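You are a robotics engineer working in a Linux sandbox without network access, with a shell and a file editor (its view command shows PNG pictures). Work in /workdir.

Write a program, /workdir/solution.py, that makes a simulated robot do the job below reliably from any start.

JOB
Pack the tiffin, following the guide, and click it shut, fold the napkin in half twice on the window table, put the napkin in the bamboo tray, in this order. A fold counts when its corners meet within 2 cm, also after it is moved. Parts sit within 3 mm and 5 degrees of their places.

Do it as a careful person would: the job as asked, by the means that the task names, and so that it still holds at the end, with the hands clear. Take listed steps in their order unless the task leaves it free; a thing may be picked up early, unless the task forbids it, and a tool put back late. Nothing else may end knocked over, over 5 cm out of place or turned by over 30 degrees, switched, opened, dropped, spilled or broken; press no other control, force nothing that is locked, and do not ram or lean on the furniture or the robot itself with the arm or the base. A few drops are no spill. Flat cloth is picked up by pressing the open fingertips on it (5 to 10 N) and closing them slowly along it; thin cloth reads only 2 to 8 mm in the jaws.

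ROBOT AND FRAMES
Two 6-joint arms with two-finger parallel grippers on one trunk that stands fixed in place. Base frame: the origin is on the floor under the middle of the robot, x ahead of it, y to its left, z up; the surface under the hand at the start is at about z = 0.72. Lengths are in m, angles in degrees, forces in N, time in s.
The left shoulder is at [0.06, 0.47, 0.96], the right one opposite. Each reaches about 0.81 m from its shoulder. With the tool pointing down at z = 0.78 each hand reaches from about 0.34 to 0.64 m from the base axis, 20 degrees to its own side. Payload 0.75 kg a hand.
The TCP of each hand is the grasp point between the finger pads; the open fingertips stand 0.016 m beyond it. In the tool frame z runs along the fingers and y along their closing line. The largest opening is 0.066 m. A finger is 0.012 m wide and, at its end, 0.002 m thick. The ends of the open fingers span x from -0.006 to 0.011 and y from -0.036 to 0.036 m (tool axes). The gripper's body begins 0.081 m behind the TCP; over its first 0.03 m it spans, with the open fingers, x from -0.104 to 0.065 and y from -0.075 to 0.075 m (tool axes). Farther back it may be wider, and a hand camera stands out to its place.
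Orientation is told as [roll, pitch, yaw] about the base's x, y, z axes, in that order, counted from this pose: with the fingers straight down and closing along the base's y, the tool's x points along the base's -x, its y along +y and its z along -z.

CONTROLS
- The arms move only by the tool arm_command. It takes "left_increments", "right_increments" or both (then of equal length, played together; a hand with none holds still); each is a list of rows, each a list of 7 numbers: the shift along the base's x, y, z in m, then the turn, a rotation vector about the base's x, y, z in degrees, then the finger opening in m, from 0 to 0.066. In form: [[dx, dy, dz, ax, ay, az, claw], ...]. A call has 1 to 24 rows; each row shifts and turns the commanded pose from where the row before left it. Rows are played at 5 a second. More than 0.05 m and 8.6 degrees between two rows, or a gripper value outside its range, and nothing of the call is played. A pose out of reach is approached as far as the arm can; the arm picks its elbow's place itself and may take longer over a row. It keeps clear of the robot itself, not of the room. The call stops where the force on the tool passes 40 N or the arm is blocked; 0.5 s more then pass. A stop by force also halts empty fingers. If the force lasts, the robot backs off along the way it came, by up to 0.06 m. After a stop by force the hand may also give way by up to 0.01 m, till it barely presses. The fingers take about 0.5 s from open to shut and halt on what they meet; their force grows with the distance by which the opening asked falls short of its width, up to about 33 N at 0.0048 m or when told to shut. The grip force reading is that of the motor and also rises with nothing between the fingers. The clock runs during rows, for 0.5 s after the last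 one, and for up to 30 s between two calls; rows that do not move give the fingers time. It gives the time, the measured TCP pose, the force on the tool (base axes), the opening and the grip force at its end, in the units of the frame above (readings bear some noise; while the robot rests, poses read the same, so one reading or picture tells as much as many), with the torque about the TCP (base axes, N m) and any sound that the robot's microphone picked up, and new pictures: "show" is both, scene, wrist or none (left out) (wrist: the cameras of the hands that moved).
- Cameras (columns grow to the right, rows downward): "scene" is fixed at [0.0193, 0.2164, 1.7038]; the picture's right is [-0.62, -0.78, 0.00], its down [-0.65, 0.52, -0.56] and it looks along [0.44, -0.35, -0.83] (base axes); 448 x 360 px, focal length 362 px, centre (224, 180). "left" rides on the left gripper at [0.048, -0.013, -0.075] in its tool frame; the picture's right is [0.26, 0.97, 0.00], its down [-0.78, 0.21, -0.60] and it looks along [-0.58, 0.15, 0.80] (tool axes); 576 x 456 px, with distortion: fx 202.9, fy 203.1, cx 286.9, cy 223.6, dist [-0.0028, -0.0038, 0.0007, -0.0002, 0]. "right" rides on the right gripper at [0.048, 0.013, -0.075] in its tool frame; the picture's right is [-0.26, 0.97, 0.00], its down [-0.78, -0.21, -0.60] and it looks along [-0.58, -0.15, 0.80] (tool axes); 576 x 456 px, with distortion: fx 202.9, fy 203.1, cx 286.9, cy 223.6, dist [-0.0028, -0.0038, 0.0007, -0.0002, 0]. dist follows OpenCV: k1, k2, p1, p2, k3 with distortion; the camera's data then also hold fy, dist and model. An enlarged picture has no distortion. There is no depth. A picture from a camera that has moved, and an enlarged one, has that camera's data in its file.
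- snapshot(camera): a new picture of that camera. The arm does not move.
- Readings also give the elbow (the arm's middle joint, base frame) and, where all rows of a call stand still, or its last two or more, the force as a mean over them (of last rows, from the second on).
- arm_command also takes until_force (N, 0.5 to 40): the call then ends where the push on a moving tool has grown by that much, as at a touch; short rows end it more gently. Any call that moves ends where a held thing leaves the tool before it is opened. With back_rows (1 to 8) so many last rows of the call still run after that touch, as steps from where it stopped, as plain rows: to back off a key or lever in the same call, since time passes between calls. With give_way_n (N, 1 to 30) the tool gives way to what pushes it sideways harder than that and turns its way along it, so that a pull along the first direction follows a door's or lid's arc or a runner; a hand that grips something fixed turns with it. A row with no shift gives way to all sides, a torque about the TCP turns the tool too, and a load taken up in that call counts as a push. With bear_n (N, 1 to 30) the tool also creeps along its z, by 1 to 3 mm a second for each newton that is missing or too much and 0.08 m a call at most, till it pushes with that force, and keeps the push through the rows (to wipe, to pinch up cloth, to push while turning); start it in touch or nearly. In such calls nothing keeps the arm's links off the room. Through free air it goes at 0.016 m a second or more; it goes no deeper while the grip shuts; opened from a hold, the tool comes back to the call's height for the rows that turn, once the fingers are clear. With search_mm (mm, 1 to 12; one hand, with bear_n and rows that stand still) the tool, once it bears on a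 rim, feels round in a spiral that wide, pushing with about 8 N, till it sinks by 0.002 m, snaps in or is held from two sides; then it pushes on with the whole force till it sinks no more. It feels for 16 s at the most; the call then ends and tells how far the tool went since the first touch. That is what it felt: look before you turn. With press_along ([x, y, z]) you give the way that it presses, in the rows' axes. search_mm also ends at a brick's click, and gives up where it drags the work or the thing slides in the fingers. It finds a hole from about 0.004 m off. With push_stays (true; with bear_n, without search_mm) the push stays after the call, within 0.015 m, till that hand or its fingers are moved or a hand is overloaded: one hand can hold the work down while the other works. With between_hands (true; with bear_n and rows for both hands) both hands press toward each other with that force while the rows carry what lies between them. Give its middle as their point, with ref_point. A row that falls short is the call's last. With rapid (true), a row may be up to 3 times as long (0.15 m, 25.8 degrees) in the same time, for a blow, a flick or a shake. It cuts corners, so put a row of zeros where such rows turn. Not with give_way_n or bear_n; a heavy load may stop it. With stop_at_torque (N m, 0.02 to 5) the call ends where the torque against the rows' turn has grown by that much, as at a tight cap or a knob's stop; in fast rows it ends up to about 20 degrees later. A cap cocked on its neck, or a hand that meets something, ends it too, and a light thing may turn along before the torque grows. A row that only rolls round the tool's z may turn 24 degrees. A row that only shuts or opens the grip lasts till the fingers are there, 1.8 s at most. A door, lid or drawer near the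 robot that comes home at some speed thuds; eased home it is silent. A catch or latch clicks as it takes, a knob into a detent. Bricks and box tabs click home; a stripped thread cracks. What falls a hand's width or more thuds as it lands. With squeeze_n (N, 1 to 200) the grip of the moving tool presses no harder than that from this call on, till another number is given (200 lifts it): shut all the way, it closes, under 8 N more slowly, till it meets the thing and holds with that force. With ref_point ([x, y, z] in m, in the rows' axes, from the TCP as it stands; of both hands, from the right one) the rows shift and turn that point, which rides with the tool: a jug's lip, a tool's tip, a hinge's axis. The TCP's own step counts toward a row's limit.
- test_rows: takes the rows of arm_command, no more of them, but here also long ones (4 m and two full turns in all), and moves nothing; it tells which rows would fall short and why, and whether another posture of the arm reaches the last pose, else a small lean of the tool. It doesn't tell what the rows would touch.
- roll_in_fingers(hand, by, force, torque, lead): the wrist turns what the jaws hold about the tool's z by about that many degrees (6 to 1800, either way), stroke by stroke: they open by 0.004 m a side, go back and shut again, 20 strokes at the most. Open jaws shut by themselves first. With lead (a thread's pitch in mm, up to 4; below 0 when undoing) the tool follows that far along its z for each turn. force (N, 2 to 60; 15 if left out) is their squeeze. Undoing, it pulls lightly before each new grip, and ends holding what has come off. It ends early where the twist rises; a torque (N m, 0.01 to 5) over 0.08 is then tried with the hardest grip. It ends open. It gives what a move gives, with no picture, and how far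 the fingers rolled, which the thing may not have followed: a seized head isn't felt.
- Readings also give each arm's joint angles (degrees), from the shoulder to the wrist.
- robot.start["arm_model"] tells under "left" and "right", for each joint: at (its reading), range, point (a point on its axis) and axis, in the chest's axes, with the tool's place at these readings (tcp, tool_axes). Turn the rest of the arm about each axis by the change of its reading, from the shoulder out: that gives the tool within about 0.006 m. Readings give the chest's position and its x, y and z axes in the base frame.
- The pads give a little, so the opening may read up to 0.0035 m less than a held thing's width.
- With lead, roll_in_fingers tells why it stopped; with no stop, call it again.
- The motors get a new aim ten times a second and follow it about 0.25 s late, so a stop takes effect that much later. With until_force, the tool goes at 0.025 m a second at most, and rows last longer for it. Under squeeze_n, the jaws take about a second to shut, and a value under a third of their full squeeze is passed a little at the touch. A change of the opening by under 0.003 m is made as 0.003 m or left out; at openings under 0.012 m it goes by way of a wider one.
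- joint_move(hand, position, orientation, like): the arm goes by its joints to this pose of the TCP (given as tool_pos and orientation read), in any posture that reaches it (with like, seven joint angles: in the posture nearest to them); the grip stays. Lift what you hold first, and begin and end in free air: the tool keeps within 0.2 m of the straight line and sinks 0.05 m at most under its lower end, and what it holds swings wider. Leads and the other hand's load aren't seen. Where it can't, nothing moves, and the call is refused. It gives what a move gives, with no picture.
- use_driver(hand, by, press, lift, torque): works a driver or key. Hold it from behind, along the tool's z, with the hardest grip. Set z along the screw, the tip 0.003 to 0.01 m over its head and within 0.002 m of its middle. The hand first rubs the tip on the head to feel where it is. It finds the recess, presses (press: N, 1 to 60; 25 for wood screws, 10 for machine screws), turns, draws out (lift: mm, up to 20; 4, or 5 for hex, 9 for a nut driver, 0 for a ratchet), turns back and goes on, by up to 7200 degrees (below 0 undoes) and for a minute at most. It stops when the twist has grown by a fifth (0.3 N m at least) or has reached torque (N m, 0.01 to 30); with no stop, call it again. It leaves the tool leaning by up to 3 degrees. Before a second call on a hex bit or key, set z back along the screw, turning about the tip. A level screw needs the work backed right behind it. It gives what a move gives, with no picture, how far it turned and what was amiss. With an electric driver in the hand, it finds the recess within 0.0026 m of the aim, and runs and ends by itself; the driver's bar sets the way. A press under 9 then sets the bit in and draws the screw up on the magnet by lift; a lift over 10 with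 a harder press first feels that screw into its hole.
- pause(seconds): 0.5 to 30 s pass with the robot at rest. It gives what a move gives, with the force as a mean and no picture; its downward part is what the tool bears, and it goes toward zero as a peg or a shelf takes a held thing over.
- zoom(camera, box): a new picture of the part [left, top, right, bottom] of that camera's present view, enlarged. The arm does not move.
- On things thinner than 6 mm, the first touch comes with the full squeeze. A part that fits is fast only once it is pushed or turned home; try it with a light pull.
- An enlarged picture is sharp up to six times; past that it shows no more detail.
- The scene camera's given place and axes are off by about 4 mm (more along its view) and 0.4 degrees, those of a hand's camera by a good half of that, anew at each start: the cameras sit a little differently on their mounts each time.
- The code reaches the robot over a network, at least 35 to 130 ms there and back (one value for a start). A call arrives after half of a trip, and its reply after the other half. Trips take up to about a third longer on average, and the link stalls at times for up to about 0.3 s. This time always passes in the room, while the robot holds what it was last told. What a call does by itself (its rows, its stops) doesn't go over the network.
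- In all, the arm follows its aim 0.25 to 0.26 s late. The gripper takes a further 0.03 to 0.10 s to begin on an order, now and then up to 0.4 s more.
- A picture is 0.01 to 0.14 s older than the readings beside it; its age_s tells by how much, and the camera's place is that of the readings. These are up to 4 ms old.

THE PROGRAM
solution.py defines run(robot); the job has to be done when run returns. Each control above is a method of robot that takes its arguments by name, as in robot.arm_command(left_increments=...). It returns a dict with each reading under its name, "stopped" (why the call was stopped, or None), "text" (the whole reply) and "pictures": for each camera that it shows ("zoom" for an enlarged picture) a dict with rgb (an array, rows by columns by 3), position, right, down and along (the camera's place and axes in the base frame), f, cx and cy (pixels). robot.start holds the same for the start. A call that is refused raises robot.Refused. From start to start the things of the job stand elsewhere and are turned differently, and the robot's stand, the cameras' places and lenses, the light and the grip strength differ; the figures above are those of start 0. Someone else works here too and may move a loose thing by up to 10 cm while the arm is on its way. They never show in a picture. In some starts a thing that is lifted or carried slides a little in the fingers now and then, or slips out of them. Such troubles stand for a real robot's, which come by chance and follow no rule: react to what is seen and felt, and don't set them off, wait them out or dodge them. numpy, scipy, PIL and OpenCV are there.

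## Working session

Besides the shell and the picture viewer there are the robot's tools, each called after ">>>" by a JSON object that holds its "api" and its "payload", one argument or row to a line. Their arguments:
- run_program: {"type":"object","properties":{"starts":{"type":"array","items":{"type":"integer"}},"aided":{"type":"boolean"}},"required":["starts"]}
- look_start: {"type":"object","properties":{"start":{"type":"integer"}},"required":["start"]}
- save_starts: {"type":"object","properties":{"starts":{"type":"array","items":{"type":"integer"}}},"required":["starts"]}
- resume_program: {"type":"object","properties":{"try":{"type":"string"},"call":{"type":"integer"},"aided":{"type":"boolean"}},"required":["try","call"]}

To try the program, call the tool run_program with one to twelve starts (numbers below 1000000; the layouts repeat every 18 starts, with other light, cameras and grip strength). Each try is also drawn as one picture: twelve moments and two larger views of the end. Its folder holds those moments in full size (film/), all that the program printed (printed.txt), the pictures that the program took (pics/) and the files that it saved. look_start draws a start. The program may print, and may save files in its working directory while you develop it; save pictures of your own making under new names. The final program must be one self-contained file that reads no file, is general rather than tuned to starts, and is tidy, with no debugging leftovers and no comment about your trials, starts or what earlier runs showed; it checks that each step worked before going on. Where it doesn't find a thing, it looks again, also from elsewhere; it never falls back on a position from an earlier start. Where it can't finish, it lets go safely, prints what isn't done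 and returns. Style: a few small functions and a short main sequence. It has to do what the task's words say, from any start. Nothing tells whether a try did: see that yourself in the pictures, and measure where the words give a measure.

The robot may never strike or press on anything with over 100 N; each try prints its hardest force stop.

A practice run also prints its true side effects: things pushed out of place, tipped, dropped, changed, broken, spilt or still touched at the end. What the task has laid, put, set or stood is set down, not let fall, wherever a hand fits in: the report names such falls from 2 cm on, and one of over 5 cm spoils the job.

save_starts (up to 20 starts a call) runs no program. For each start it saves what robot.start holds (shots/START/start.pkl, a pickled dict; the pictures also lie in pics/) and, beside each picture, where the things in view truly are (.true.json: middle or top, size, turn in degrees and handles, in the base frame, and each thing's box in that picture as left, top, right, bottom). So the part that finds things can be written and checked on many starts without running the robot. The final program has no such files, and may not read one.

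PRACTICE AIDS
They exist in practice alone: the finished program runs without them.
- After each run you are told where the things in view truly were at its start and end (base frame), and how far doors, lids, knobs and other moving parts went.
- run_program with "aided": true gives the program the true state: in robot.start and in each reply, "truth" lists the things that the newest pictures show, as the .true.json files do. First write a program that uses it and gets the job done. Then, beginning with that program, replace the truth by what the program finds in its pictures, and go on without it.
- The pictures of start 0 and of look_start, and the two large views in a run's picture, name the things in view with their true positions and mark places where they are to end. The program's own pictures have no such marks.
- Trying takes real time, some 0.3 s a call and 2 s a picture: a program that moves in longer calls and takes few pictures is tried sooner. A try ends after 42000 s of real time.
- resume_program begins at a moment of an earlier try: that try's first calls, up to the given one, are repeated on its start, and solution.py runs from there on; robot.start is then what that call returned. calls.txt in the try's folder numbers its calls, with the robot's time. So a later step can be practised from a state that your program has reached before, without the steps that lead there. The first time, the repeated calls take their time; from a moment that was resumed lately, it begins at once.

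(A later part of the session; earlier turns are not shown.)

>>> {"api": "run_program", "payload": {
  "starts": [3],
  "aided": true
}}

```text
start 3: the program ran to its end; ended at 51 s after 56 calls; force stops 0; side effects: none; picture: runs/009_start3/film.png
truly, at the start (base frame, m): yellow rice tin middle [0.53, -0.465, 0.752], turned -90.0 degrees; roti roll middle [0.294, -0.465, 0.739], turned 0.0 degrees; roti roll middle [0.354, -0.465, 0.739], turned 0.0 degrees; roti roll middle [0.426, -0.442, 0.739], turned 148.0 degrees; laddoo sweet middle [0.501, -0.255, 0.747], turned -90.0 degrees; laddoo sweet middle [0.501, -0.33, 0.747], turned -90.0 degrees; laddoo sweet middle [0.593, -0.206, 0.747], turned 36.0 degrees; laddoo sweet middle [0.569, -0.33, 0.747], turned -90.0 degrees; red tiffin tin middle [0.335, -0.602, 0.752], turned -90.0 degrees; green tiffin tin middle [0.42, -0.728, 0.755], turned -90.0 degrees; tiffin lid middle [0.52, -0.615, 0.744], turned -90.0 degrees; napkin middle [0.433, 0.092, 0.72], its own corners [[0.309, 0.237, 0.721], [0.288, -0.022, 0.721], [0.55, -0.046, 0.721], [0.571, 0.213, 0.722]], 100% lying open; window table top [0.605, -0.45, 0.72], turned -90.0 degrees; tray top [0.367, -0.265, 0.733], turned -88.0 degrees; bamboo tray middle [0.367, -0.265, 0.739], turned -88.0 degrees; blue board middle [0.435, -0.49, 0.724], turned -90.0 degrees
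truly, at the end (base frame, m): yellow rice tin middle [0.531, -0.466, 0.752], turned -89.0 degrees; roti roll middle [0.294, -0.465, 0.739], turned 0.0 degrees; roti roll middle [0.354, -0.465, 0.739], turned 0.0 degrees; roti roll middle [0.426, -0.442, 0.739], turned 149.0 degrees; laddoo sweet middle [0.501, -0.255, 0.747], turned -90.0 degrees; laddoo sweet middle [0.501, -0.33, 0.747], turned -90.0 degrees; laddoo sweet middle [0.593, -0.206, 0.747], turned 36.0 degrees; laddoo sweet middle [0.569, -0.33, 0.747], turned -90.0 degrees; red tiffin tin middle [0.531, -0.466, 0.793], turned -86.0 degrees; green tiffin tin middle [0.42, -0.728, 0.755], turned -90.0 degrees; tiffin lid middle [0.52, -0.615, 0.744], turned -90.0 degrees; napkin middle [0.433, 0.092, 0.72], its own corners [[0.309, 0.237, 0.721], [0.288, -0.022, 0.721], [0.55, -0.046, 0.721], [0.571, 0.213, 0.722]], 100% lying open; tray top [0.367, -0.265, 0.733], turned -88.0 degrees; blue board middle [0.435, -0.49, 0.724], turned -90.0 degrees; tiffin guide middle [0.772, -0.426, 0.853], turned -85.0 degrees; bamboo tray middle [0.367, -0.265, 0.739], turned -88.0 degrees
calib [-0.48 -0.26  0.11  1.   -0.96  1.76] [-0.5  -0.11  1.2  -1.22  3.72  1.79] 285 0.21690198592461987
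yellow tin [ 533.83 -466.25  776.04] 1.0
red tin [ 338.18 -602.84  775.83] 1.0
at rim pos [ 338.7 -657.3  767.6] tilt [0.1 0.1] F [ 5.3 -2.5 -4.4] w 0.0241 gf 0.2 None []
shut pos [ 338.5 -657.8  768. ] tilt [0.  0.1] F [ 1.6 -0.9  0.1] w 0.0022 gf 33.0 None []
   truth red tin [([0.331, -0.603, 0.752], -86.0, 0)]
[ 334.45 -605.02  769.04] [-4.42 -5.72] 0.56
lifted pos [ 338.8 -658.9  838.7] tilt [-0.1 -0. ] F [ 0.5  0.3 -7.7] w 0.0022 gf 33.1 None []
   truth red tin [([0.332, -0.604, 0.823], -86.0, 0)]
[ 334.13 -605.61  841.77] [-3.5  -3.27] 0.52 [ 4.76 53.28 -3.14]
over pos [ 537.7 -519.6  836.2] tilt [-3.8 -3.3] F [14.4 -1.2 -4.3] w 0.0022 gf 32.3 None []
   truth red tin [([0.529, -0.466, 0.817], -86.0, 5)]
[ 533.57 -467.32  832.59] [-1.13 -3.15] 0.6 [ 4.13 52.4   0.9 ]
dz 0.005 pos [ 537.3 -518.7  830.7] tilt [-3.2 -3.6] F [ 1.4 -0.9  1.4] w 0.0022 gf 33.0 None []
   truth red tin [([0.529, -0.465, 0.811], -86.0, 5)]
dz 0 pos [ 538.6 -520.1  822.4] tilt [-3.  -3.4] F [-3.6  0.5  1.6] w 0.0022 gf 32.8 None []
   truth red tin [([0.53, -0.466, 0.803], -86.0, 5)]
dz -0.003 pos [ 537.2 -519.9  817.9] tilt [-3.7 -3.4] F [-11.1  -0.2  -0.2] w 0.0022 gf 33.4 None []
   truth red tin [([0.529, -0.466, 0.798], -86.0, 5)]
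dz -0.006 pos [ 540.2 -519.5  815.6] tilt [-3.6 -3.2] F [-10.5   1.1   0.7] w 0.0022 gf 33.4 None []
   truth red tin [([0.532, -0.466, 0.797], -86.0, 5)]
dz -0.009 pos [ 539.8 -519.4  813. ] tilt [-3.3 -3.4] F [ 6.4 -0.5  2.9] w 0.0026 gf 33.0 None []
   truth red tin [([0.531, -0.465, 0.795], -86.0, 3)]
dz -0.012 pos [ 540.2 -519.9  811.6] tilt [-3.  -3.4] F [ 1.4 -1.4  5.2] w 0.0026 gf 33.0 None []
   truth red tin [([0.531, -0.466, 0.794], -86.0, 2)]
open pos [ 538.6 -519.5  808. ] tilt [-3.5 -3.3] F [-1.4  0.1  3.1] w 0.02 gf 0.1 None []
   truth red tin [([0.531, -0.466, 0.793], -86.0, 0)]
up pos [ 544.3 -521.6  879.9] tilt [-3.3 -3.4] F [ 1.9 -0.8 -6. ] w 0.02 gf 0.0 None []
   truth red tin [([0.531, -0.466, 0.793], -86.0, 0)]
   truth yellow tin [([0.531, -0.466, 0.752], -89.0, 0)]
[ 533.83 -466.84  817.35] [-1.63  0.82] 1.0
```

```bash
cd /workdir
cd runs/009_start3; ls pics/*.png | tr '\n' ' '; cd ../..; python3 mont.py 4 390 $(ls runs/009_start3/pics/*.png | sed -n '12,17p;23,26p')
```

```text
pics/000_left.png pics/000_right.png pics/000_scene.png pics/002_right.png pics/004_right.png pics/007_right.png pics/009_right.png pics/013_right.png pics/015_right.png pics/018_right.png pics/020_right.png pics/030_right.png pics/033_right.png pics/035_right.png pics/036_zoom.png pics/043_right.png pics/044_zoom.png pics/046_right.png pics/048_right.png pics/050_right.png pics/053_right.png pics/055_right.png pics/057_right.png pics/059_right.png pics/063_right.png pics/064_zoom.png 
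```

View /workdir/v/a.png

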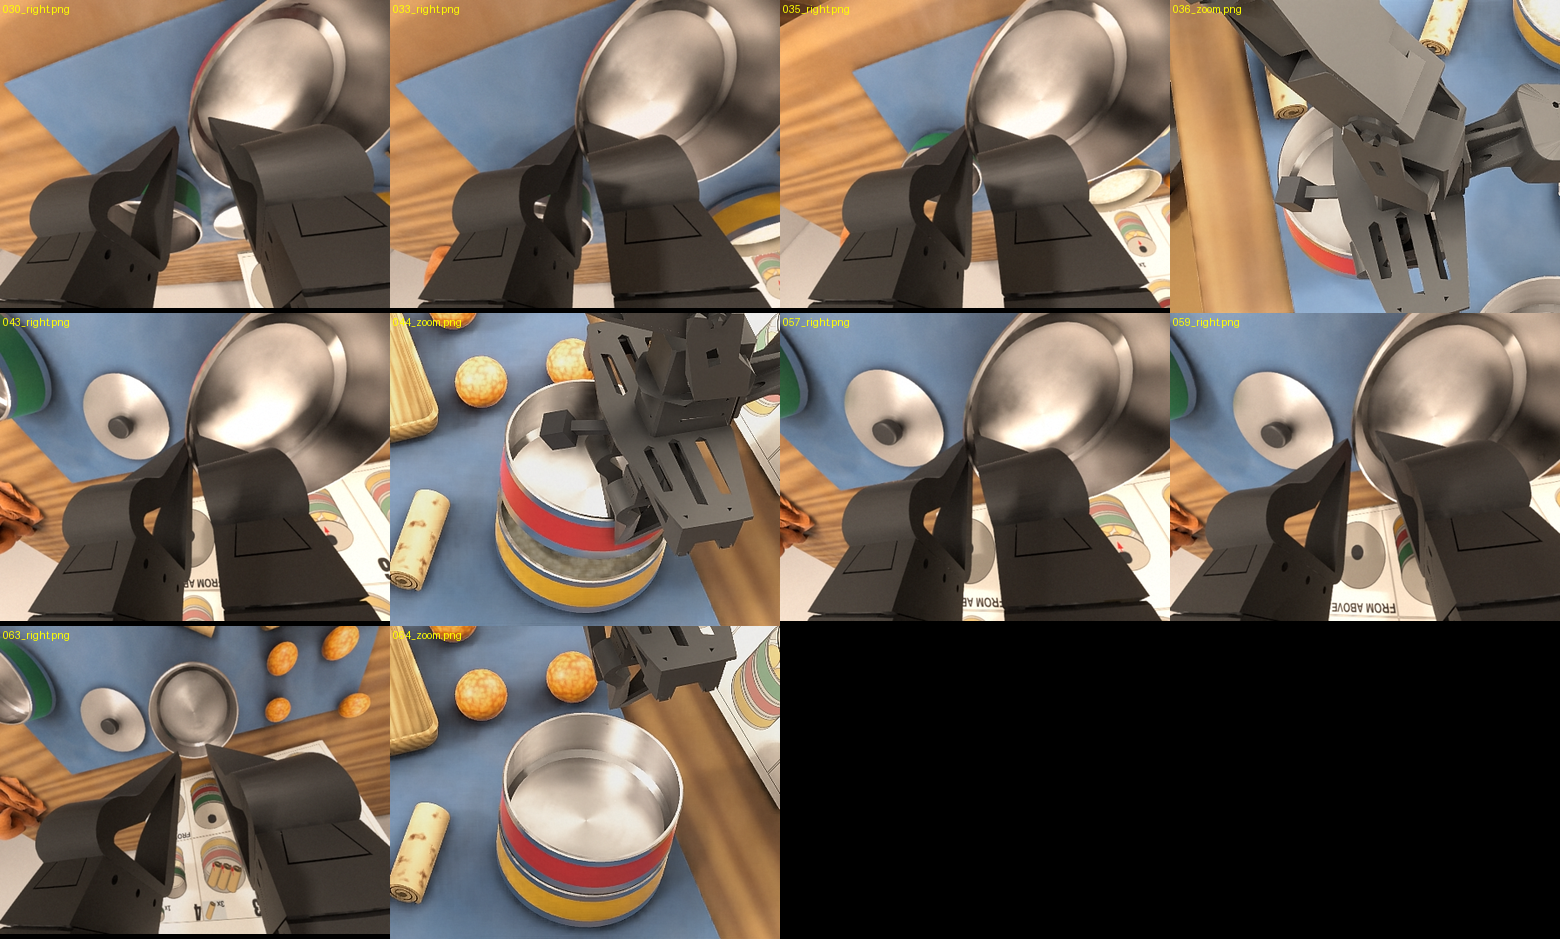

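```bash
cd /workdir; tail -2 runs/009_start3/calls.txt; cp runs/009_start3/state.pkl data/s9.pkl; cat > t2.py <<'EOF'
def run(robot):
    d=Dev(robot,'/workdir/data/s9.pkl'); R=d.R
    try:
        rot=hand_pose(0); T=Thing('red tin',[.5338,-.4665,.816]); R.opening=0.0
        R.move(at(T.pos,0.80)+[.004,0,0],rot,within=.002); d.st('in')
        for i in range(6):
            R.move(R.pos-[0,0,.003],rot); d.st('dn')
        R.send([[0]*7]*10,bear_n=30); d.st('press'); d.look(); d.show('red tin'); d.show('yellow tin')
        R.move(at(T.pos,0.88),rot); d.st('up'); 
        for k,off in enumerate((0,0.027,-0.027)):
            o=min([o for o in d.true('roti') if o['centre'][2]<.75],key=lambda o:-o['centre'][0]); t=d.thing(o); yaw=wrap(bearing(t.rot[:,0]),np.pi); r2=hand_pose(yaw); R.opening=0.036
            R.move(at(t.pos,0.87),r2); t.fit([d.look(tag='roti')],reach=.008); print(t.pos*1e3,t.support); r2=hand_pose(yaw+wrap(bearing(t.rot[:,0])-yaw,np.pi))
            g=t.pos+[0,0,TIP-0.005]-r2[:,0]*0.004
            R.move(g+[0,0,.02],r2,within=.002); R.move(g,r2,step=.01,within=.001); d.st('at'); d.look()
            R.grip(0.0,squeeze_n=8); d.st('shut'); d.look(); d.show('roti')
            R.move(at(g,0.87),r2); d.st('lift')
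            r3=hand_pose(0,D(10)*np.sign(off),np.pi/2)
            goal=T.pos+[0,off,-0.046+0.003+0.010]; g=goal-r3[:,2]*(TIP-0.005)-r3[:,0]*0.004
            R.move(at(g,0.87),r3,within=.002); d.look(tag='held')
            R.move(g+[0,0,.008],r3,step=.015,within=.001); d.st('low'); d.look(tag='held'); d.show('roti')
            R.move(g,r3,within=.001); d.st('down'); d.look(tag='held'); d.show('roti')
            R.grip(R.width+0.006,rows=2); d.st('open'); d.look(); d.show('roti')
            R.move(at(g,0.89),r3,step=.015); d.look(); d.show('roti')
        R.opening=OPEN; R.move(at(T.pos,0.88),rot); d.look(tag='packed')
    finally: d.save()
EOF
cat t_common.py t2.py > t.py; ./build.sh t.py
```

```text
55 51.3 s snapshot
56 51.4 s zoom
```

>>> {"api": "resume_program", "payload": {
  "try": "009_start3",
  "call": 56,
  "aided": true
}}

```text
start 3: the program ran to its end; ended at 156 s after 116 calls; force stops 0; side effects: none; picture: runs/010_start3/film.png
truly, at the start (base frame, m): yellow rice tin middle [0.53, -0.465, 0.752], turned -90.0 degrees; roti roll middle [0.294, -0.465, 0.739], turned 0.0 degrees; roti roll middle [0.354, -0.465, 0.739], turned 0.0 degrees; roti roll middle [0.426, -0.442, 0.739], turned 148.0 degrees; laddoo sweet middle [0.501, -0.255, 0.747], turned -90.0 degrees; laddoo sweet middle [0.501, -0.33, 0.747], turned -90.0 degrees; laddoo sweet middle [0.593, -0.206, 0.747], turned 36.0 degrees; laddoo sweet middle [0.569, -0.33, 0.747], turned -90.0 degrees; red tiffin tin middle [0.335, -0.602, 0.752], turned -90.0 degrees; green tiffin tin middle [0.42, -0.728, 0.755], turned -90.0 degrees; tiffin lid middle [0.52, -0.615, 0.744], turned -90.0 degrees; napkin middle [0.433, 0.092, 0.72], its own corners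 [[0.309, 0.237, 0.721], [0.288, -0.022, 0.721], [0.55, -0.046, 0.721], [0.571, 0.213, 0.722]], 100% lying open; window table top [0.605, -0.45, 0.72], turned -90.0 degrees; tray top [0.367, -0.265, 0.733], turned -88.0 degrees; bamboo tray middle [0.367, -0.265, 0.739], turned -88.0 degrees; blue board middle [0.435, -0.49, 0.724], turned -90.0 degrees
truly, at the end (base frame, m): yellow rice tin middle [0.533, -0.467, 0.752], turned -87.0 degrees; roti roll middle [0.53, -0.494, 0.783], turned 87.0 degrees; roti roll middle [0.529, -0.437, 0.783], turned 99.0 degrees; roti roll middle [0.519, -0.461, 0.784], turned 98.0 degrees; laddoo sweet middle [0.501, -0.255, 0.747], turned -90.0 degrees; laddoo sweet middle [0.501, -0.33, 0.747], turned -90.0 degrees; laddoo sweet middle [0.593, -0.206, 0.747], turned 36.0 degrees; laddoo sweet middle [0.569, -0.33, 0.747], turned -90.0 degrees; red tiffin tin middle [0.533, -0.467, 0.792], turned -85.0 degrees; green tiffin tin middle [0.42, -0.728, 0.755], turned -90.0 degrees; tiffin lid middle [0.52, -0.615, 0.744], turned -90.0 degrees; napkin middle [0.433, 0.092, 0.72], its own corners [[0.309, 0.237, 0.721], [0.288, -0.022, 0.721], [0.55, -0.046, 0.721], [0.571, 0.213, 0.722]], 100% lying open; tray top [0.367, -0.265, 0.733], turned -88.0 degrees; blue board middle [0.435, -0.49, 0.724], turned -90.0 degrees; tiffin guide middle [0.772, -0.426, 0.853], turned -85.0 degrees; bamboo tray middle [0.367, -0.265, 0.739], turned -88.0 degrees
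0, 0)]
   truth roti [([0.294, -0.465, 0.739], 0.0, 0), ([0.354, -0.465, 0.739], 0.0, 0), ([0.529, -0.466, 0.783], 90.0, 0)]
[ 358.22 -466.28  739.72] 0.8833333333333333
at pos [ 358.8 -470.6  750.4] tilt [-0.3 -0.1] F [-5.6  0.   4.1] w 0.0363 gf 0.0 None []
shut pos [ 360.  -470.2  750. ] tilt [ 0.  -0.1] F [-1.7  0.8  1.9] w 0.0192 gf 5.4 None []
   truth roti [([0.294, -0.465, 0.739], 0.0, 0), ([0.356, -0.465, 0.739], 0.0, 0), ([0.529, -0.466, 0.783], 90.0, 0)]
lift pos [ 358.9 -470.8  869.6] tilt [0.2 0.1] F [-0.2  0.7 -6.1] w 0.0192 gf 5.8 None []
low pos [ 538.3 -442.4  802.6] tilt [0.2 9.8] F [ 1.2 -1.4  5.4] w 0.0192 gf 5.3 None []
   truth roti [([0.294, -0.465, 0.739], 0.0, 0), ([0.53, -0.441, 0.794], 90.0, 23), ([0.529, -0.466, 0.783], 90.0, 0)]
down pos [ 535.8 -440.8  792.5] tilt [-0.5  9.8] F [ 3.  -0.3 -2.5] w 0.0192 gf 6.5 None []
   truth roti [([0.294, -0.465, 0.739], 0.0, 0), ([0.528, -0.44, 0.787], 90.0, 13), ([0.524, -0.47, 0.783], 84.0, 0)]
open pos [ 536.  -440.5  793. ] tilt [-0.4 10. ] F [ 4.   0.5 -1.7] w 0.0252 gf 0.0 None []
   truth roti [([0.294, -0.465, 0.739], 0.0, 0), ([0.53, -0.439, 0.783], 91.0, 0), ([0.524, -0.472, 0.783], 84.0, 0)]
   truth roti [([0.294, -0.465, 0.739], 0.0, 0), ([0.53, -0.439, 0.783], 92.0, 0), ([0.523, -0.473, 0.783], 85.0, 0)]
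[ 297.96 -465.96  739.65] 0.9666666666666667
at pos [ 298.2 -470.1  750.9] tilt [ 0.5 -0. ] F [-2.8  0.3  4. ] w 0.0363 gf 0.0 None []
shut pos [ 299.9 -470.6  749.7] tilt [0.5 0.2] F [-2.9  0.5  2.1] w 0.0192 gf 5.5 None []
   truth roti [([0.296, -0.465, 0.739], 0.0, 0), ([0.53, -0.439, 0.783], 92.0, 0), ([0.523, -0.473, 0.783], 85.0, 0)]
lift pos [ 298.7 -468.5  872.8] tilt [ 0.5 -0.1] F [ 0.5 -0.7 -5.3] w 0.0192 gf 5.0 None []
low pos [ 536.5 -489.9  800.6] tilt [-0.3 -9.8] F [-8.6  0.3  1.9] w 0.0192 gf 5.8 None []
   truth roti [([0.528, -0.491, 0.792], 91.0, 19), ([0.528, -0.439, 0.783], 93.0, 0), ([0.521, -0.465, 0.783], 92.0, 0)]
down pos [ 536.9 -491.8  793.1] tilt [-0.3 -9.9] F [-0.1  1.1 -2.9] w 0.0192 gf 5.5 None []
   truth roti [([0.528, -0.492, 0.785], 90.0, 10), ([0.526, -0.439, 0.783], 96.0, 0), ([0.519, -0.463, 0.784], 96.0, 42)]
open pos [ 537.  -492.8  793.6] tilt [-0.3 -9.9] F [ 1.3  1.7 -2. ] w 0.0252 gf 0.1 None []
   truth roti [([0.529, -0.494, 0.783], 88.0, 0), ([0.529, -0.437, 0.783], 99.0, 0), ([0.519, -0.461, 0.784], 98.0, 42)]
   truth roti [([0.53, -0.494, 0.783], 87.0, 0), ([0.529, -0.437, 0.783], 99.0, 0), ([0.519, -0.461, 0.784], 98.0, 42)]
```

```bash
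cd /workdir; ls; ls src runs; wc -l src/*; head -c 6000 runs/010_start3/printed.txt
```

```text
T0.pkl
__pycache__
an1.py
an2.py
an3.py
an4.py
an5.py
an6.py
an7.py
an8.py
build.sh
data
dev.py
fit0.pkl
fit0.py
head0.py
kin.py
lib.py
mont.py
pics
plot.py
runs
shots
solution.py
src
start0
t.py
t1.py
t2.py
t_collect.py
t_common.py
v
runs:
002_start14
003_start0
004_start12
005_start12
006_start3
007_start2
008_start14
008_start22
008_start26
008_start27
008_start35
009_start3
010_start3

src:
10_head.py
20_arm.py
30_view.py
40_calib.py
50_things.py
   59 src/10_head.py
  136 src/20_arm.py
  132 src/30_view.py
   93 src/40_calib.py
   73 src/50_things.py
  493 total
in pos [ 538.2 -465.8  801. ] tilt [-0.2  0.1] F [-8.2  0.7  1.3] w 0.0 gf 25.5 None []
dn pos [ 537.7 -465.9  797.9] tilt [-0.3  0.1] F [1.1 0.5 3.4] w 0.0 gf 25.0 None []
dn pos [ 538.3 -463.7  795.8] tilt [ 0.1 -0.2] F [ 1.3 -0.4  3.7] w 0.0 gf 25.1 None []
dn pos [ 538.  -463.   791.9] tilt [-0.3  0.1] F [-10.5  -0.3   2.2] w 0.0 gf 25.4 None []
dn pos [ 538.5 -463.   791.7] tilt [-0.2 -0.1] F [-6.1 -0.1  8.5] w 0.0 gf 25.0 None []
dn pos [ 539.7 -462.8  791.6] tilt [ 0.2 -0.1] F [-2.3  0.1 11.2] w 0.0 gf 25.3 None []
dn pos [ 543.2 -462.4  791.8] tilt [0.8 0.2] F [-10.5   0.6   9.8] w 0.0 gf 25.2 None []
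press pos [ 553.7 -462.2  790.4] tilt [3.1 0.3] F [-15.7  -1.1  35.6] w 0.0 gf 25.7 None ['heard: snap']
   truth red tin [([0.547, -0.465, 0.792], -85.0, 0)]
   truth yellow tin [([0.547, -0.465, 0.752], -88.0, 0)]
up pos [ 527.9 -465.8  853.2] tilt [-1.6  0.1] F [ 1.6 -0.5 -5.2] w 0.0 gf 25.3 None []
[ 429.92 -442.69  739.83] 1.0
at pos [ 431.6 -439.4  750.8] tilt [0.2 0. ] F [-7.2 -0.9  2.9] w 0.0359 gf 0.1 None []
shut pos [ 432.5 -440.4  750.7] tilt [ 0.1 -0.1] F [-3.3 -0.2  2.4] w 0.0192 gf 5.5 None []
   truth roti [([0.294, -0.465, 0.739], 0.0, 0), ([0.354, -0.465, 0.739], 0.0, 0), ([0.427, -0.444, 0.739], 148.0, 0)]
lift pos [ 430.3 -438.   869.5] tilt [ 0.  -0.1] F [ 0.7  0.2 -5.7] w 0.0192 gf 5.4 None []
low pos [ 537.4 -466.5  800.9] tilt [-0.1 -0.1] F [ 3.  -0.9 -3.9] w 0.0192 gf 6.0 None []
   truth roti [([0.294, -0.465, 0.739], 0.0, 0), ([0.354, -0.465, 0.739], 0.0, 0), ([0.53, -0.466, 0.789], 90.0, 0)]
down pos [ 537.3 -466.6  794.4] tilt [-0.   0.1] F [-12.1  -0.3   6. ] w 0.0192 gf 5.1 None []
   truth roti [([0.294, -0.465, 0.739], 0.0, 0), ([0.354, -0.465, 0.739], 0.0, 0), ([0.529, -0.466, 0.783], 90.0, 0)]
open pos [ 537.2 -467.3  792.5] tilt [-0.1 -0.2] F [-4.4  0.   2.3] w 0.0252 gf 0.0 None []
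   truth roti [([0.294, -0.465, 0.739], 0.0, 0), ([0.354, -0.465, 0.739], 0.0, 0), ([0.529, -0.466, 0.783], 90.0, 0)]
   truth roti [([0.294, -0.465, 0.739], 0.0, 0), ([0.354, -0.465, 0.739], 0.0, 0), ([0.529, -0.466, 0.783], 90.0, 0)]
[ 358.22 -466.28  739.72] 0.8833333333333333
at pos [ 358.8 -470.6  750.4] tilt [-0.3 -0.1] F [-5.6  0.   4.1] w 0.0363 gf 0.0 None []
shut pos [ 360.  -470.2  750. ] tilt [ 0.  -0.1] F [-1.7  0.8  1.9] w 0.0192 gf 5.4 None []
   truth roti [([0.294, -0.465, 0.739], 0.0, 0), ([0.356, -0.465, 0.739], 0.0, 0), ([0.529, -0.466, 0.783], 90.0, 0)]
lift pos [ 358.9 -470.8  869.6] tilt [0.2 0.1] F [-0.2  0.7 -6.1] w 0.0192 gf 5.8 None []
low pos [ 538.3 -442.4  802.6] tilt [0.2 9.8] F [ 1.2 -1.4  5.4] w 0.0192 gf 5.3 None []
   truth roti [([0.294, -0.465, 0.739], 0.0, 0), ([0.53, -0.441, 0.794], 90.0, 23), ([0.529, -0.466, 0.783], 90.0, 0)]
down pos [ 535.8 -440.8  792.5] tilt [-0.5  9.8] F [ 3.  -0.3 -2.5] w 0.0192 gf 6.5 None []
   truth roti [([0.294, -0.465, 0.739], 0.0, 0), ([0.528, -0.44, 0.787], 90.0, 13), ([0.524, -0.47, 0.783], 84.0, 0)]
open pos [ 536.  -440.5  793. ] tilt [-0.4 10. ] F [ 4.   0.5 -1.7] w 0.0252 gf 0.0 None []
   truth roti [([0.294, -0.465, 0.739], 0.0, 0), ([0.53, -0.439, 0.783], 91.0, 0), ([0.524, -0.472, 0.783], 84.0, 0)]
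   truth roti [([0.294, -0.465, 0.739], 0.0, 0), ([0.53, -0.439, 0.783], 92.0, 0), ([0.523, -0.473, 0.783], 85.0, 0)]
[ 297.96 -465.96  739.65] 0.9666666666666667
at pos [ 298.2 -470.1  750.9] tilt [ 0.5 -0. ] F [-2.8  0.3  4. ] w 0.0363 gf 0.0 None []
shut pos [ 299.9 -470.6  749.7] tilt [0.5 0.2] F [-2.9  0.5  2.1] w 0.0192 gf 5.5 None []
   truth roti [([0.296, -0.465, 0.739], 0.0, 0), ([0.53, -0.439, 0.783], 92.0, 0), ([0.523, -0.473, 0.783], 85.0, 0)]
lift pos [ 298.7 -468.5  872.8] tilt [ 0.5 -0.1] F [ 0.5 -0.7 -5.3] w 0.0192 gf 5.0 None []
low pos [ 536.5 -489.9  800.6] tilt [-0.3 -9.8] F [-8.6  0.3  1.9] w 0.0192 gf 5.8 None []
   truth roti [([0.528, -0.491, 0.792], 91.0, 19), ([0.528, -0.439, 0.783], 93.0, 0), ([0.521, -0.465, 0.783], 92.0, 0)]
down pos [ 536.9 -491.8  793.1] tilt [-0.3 -9.9] F [-0.1  1.1 -2.9] w 0.0192 gf 5.5 None []
   truth roti [([0.528, -0.492, 0.785], 90.0, 10), ([0.526, -0.439, 0.783], 96.0, 0), ([0.519, -0.463, 0.784], 96.0, 42)]
open pos [ 537.  -492.8  793.6] tilt [-0.3 -9.9] F [ 1.3  1.7 -2. ] w 0.0252 gf 0.1 None []
   truth roti [([0.529, -0.494, 0.783], 88.0, 0), ([0.529, -0.437, 0.783], 99.0, 0), ([0.519, -0.461, 0.784], 98.0, 42)]
   truth roti [([0.53, -0.494, 0.783], 87.0, 0), ([0.529, -0.437, 0.783], 99.0, 0), ([0.519, -0.461, 0.784], 98.0, 42)]
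```

```bash
cd /workdir; cat src/10_head.py src/20_arm.py
```

```text
"""Pack the tiffin, fold the napkin twice and lay it in the bamboo tray."""
import cv2
import numpy as np
from scipy.ndimage import map_coordinates
from scipy.optimize import least_squares
from scipy.spatial.transform import Rotation

TABLE_Z, BOARD_Z = 0.720, 0.729
BOARD_HALF = np.array([0.165, 0.300])
OPEN = 0.066
TIP = 0.016                                    # fingertips beyond the TCP
UP = np.array([0.0, 0.0, 1.0])
DOWN_POSE = np.diag([-1.0, 1.0, -1.0])


class Trouble(Exception):
    """A step that cannot be finished."""


# ---------------------------------------------------------------- geometry

def turn(vector):
    return Rotation.from_rotvec(vector).as_matrix()


def turn_between(a, b):
    """The rotation vector, in base axes, that takes orientation a to b."""
    return Rotation.from_matrix(b @ a.T).as_rotvec()


def heading(angle):
    return np.array([np.cos(angle), np.sin(angle), 0.0])


def bearing(vector):
    return np.arctan2(vector[1], vector[0])


def wrap(angle, period=2 * np.pi):
    return (angle + period / 2) % period - period / 2


def unit(v):
    return v / np.linalg.norm(v, axis=-1, keepdims=True)


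def at(point, z):
    return np.array([point[0], point[1], z])


def gap(a, b):
    """The distance between two points on the plan."""
    return float(np.hypot(a[0] - b[0], a[1] - b[1]))


def hand_pose(yaw, lean=0.0, toward=0.0):
    """Fingers down, turned by yaw; their tips then swung by lean toward a bearing."""
    return turn(lean * np.cross(heading(toward), UP)) @ turn(yaw * UP) @ DOWN_POSE


# ---------------------------------------------------------------- arms

class Arm:
    """One arm. Poses are true ones: the readings corrected by the calibrated joint offsets."""
    JOINTS = [0, 1, 3, 4, 5, 6]
    FRICTION = np.radians([0.27, 0.60, 0.42, 0.12, 0.18, 0.22])   # command lead that starts a joint

    def __init__(self, robot, side):
        self.robot, self.side = robot, side
        model, chest = robot.start["arm_model"][side], np.array(robot.start["chest position"])
        self.zero = np.radians(model["at"])[self.JOINTS]
        self.limits = np.radians(model["range"])[self.JOINTS]
        self.points = np.array(model["point"])[self.JOINTS] + chest
        self.axes = unit(np.array(model["axis"])[self.JOINTS])
        self.tcp = np.array(model["tcp"]) + chest
        self.tool = Rotation.from_matrix(np.transpose(model["tool_axes"])).as_matrix()
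        self.shoulder = self.points[1]
        self.offsets, self.mount, self.lead = np.zeros(6), np.zeros(6), np.zeros(6)
        self.opening = OPEN
        self.read(robot.start)

    def forward(self, q):
        """Tool position, orientation and Jacobian at joint angles q."""
        rot, shift, axes, points = np.eye(3), np.zeros(3), [], []
        for axis, point, step in zip(self.axes, self.points, turn(self.axes * (q - self.zero)[:, None])):
            axes.append(rot @ axis)
            points.append(rot @ point + shift)
            shift, rot = rot @ (point - step @ point) + shift, rot @ step
        pos = rot @ self.tcp + shift
        return pos, rot @ self.tool, np.hstack([np.cross(axes, pos - points), axes]).T

    def inverse(self, pos, rot, q):
        for _ in range(30):
            p, r, jac = self.forward(q)
            error = np.r_[pos - p, turn_between(r, rot)]
            if np.abs(error).max() < 2e-5:
                return q
            step = np.linalg.solve(jac.T @ jac + 1e-5 * np.eye(6), jac.T @ error)
            q = q + step / max(1.0, np.abs(step).max() / 0.4)
        return None

    def read(self, reply):
        self.reply = reply
        rot = Rotation.from_euler("xyz", reply[f"{self.side}_orientation"], degrees=True).as_matrix()
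        q = np.radians(reply[f"{self.side}_joint angles"])[self.JOINTS]
        pos, model_rot, jac = self.forward(q)
        error = np.r_[reply[f"{self.side}_tool_pos"] - pos, turn_between(model_rot, rot @ DOWN_POSE)]
        weight = np.array([1, 1, 1, 0.1, 0.1, 0.1])
        self.q = q + np.linalg.lstsq(np.vstack([jac * weight[:, None], 0.1 * np.eye(6)]),
                                     np.r_[error * weight, np.zeros(6)], rcond=None)[0]
        self.width = reply[f"{self.side}_width"]
        self.force = np.array(reply[f"{self.side}_ft_force"])

    @property
    def pos(self):
        return self.forward(self.q + self.offsets)[0]

    @property
    def rot(self):
        return self.forward(self.q + self.offsets)[1]

    def trace(self, poses, q=None):
        """Joint readings along a list of poses, or None if the arm cannot follow them."""
        path = [(self.q if q is None else q) + self.offsets]
        for pos, rot in poses:
            path.append(self.inverse(pos, rot, path[-1]))
            if path[-1] is None or (np.abs(path[-1] - self.limits.T) < 0.03).any():
                return None
        return np.array(path[1:]) - self.offsets

    def line(self, pos, rot, step=0.03):
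        """Poses on the straight way from here to a pose; the wrist rolls the way that its range allows."""
        p, r = self.pos, self.rot
        goal = self.posture(pos, rot)
        roll = 0.0 if goal is None else goal[5] - self.q[5] - self.offsets[5]
        spin = turn_between(r @ turn(roll * UP), rot)
        angle = np.linalg.norm(spin + roll * r[:, 2]) if abs(roll) < 0.3 else np.linalg.norm(spin) + abs(roll)
        count = int(max(np.linalg.norm(pos - p) / step, angle / np.radians(7))) + 1
        return [(p + (pos - p) * k, turn(spin * k) @ r @ turn(roll * k * UP)) for k in np.arange(1, count + 1) / count]

    def posture(self, pos, rot, margin=0.03):
        """The joint angles, elbow up, that reach a pose with this much to spare; or None."""
        q = np.array([0.0, 0.3, 1.5, 0.0, 1.2, 0.0])
        q[0] = self.axes[0, 2] * bearing(pos - 0.2 * rot[:, 2] - self.shoulder)
        _, near, jac = self.forward(q)
        q[5] = turn_between(near, rot) @ jac[3:, 5]
        q = self.inverse(pos, rot, q)
        if q is None:
            return None
        q[5] = wrap(q[5])
        inside = (q > self.limits[:, 0] + margin).all() and (q < self.limits[:, 1] - margin).all()
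        return q if inside else None

    def rows(self, path):
        """Increments along a joint path, each joint led by its friction; and the last aim."""
        last, rows = self.q, []
        pos, rot, _ = self.forward(last + self.lead)
        for q in path:
            self.lead = np.clip(self.lead + 8 * (q - last), -self.FRICTION, self.FRICTION)
            p, r, _ = self.forward(q + self.lead)
            rows.append([*(p - pos), *np.degrees(turn_between(rot, r)), self.opening])
            last, pos, rot = q, p, r
        return rows, last + self.lead

    def send(self, rows, **options):
        for first in range(0, len(rows), 24):
            self.read(self.robot.arm_command(**{f"{self.side}_increments": rows[first:first + 24]}, **options))
            if self.reply["stopped"]:
                break
        return self.reply

    def follow(self, poses, **options):
        path = self.trace(poses)
        if path is None:
            raise Trouble(f"the {self.side} arm cannot reach {np.round(poses[-1][0], 3)}")
        rows, aim = self.rows(path)
        self.send(rows, **options)
        self.lead = np.clip(aim - self.q, -1.3 * self.FRICTION, 1.3 * self.FRICTION)
        return self.reply

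    def move(self, pos, rot=None, step=0.03, within=None, **options):
        """Go straight to a pose; with `within`, correct until the TCP is that near."""
        rot = self.rot if rot is None else rot
        self.follow(self.line(pos, rot, step), **options)
        for _ in range(6 if within else 0):
            if self.reply["stopped"] or np.linalg.norm(self.pos - pos) < within:
                break
            self.follow([(pos, rot)])
        return self.reply

    def grip(self, opening, rows=1, **options):
        """Take the fingers to an opening in so many rows."""
        start, self.opening = min(self.width, OPEN), opening
        return self.send([[0] * 6 + [w] for w in np.linspace(start, opening, rows + 1)[1:]], **options)
```

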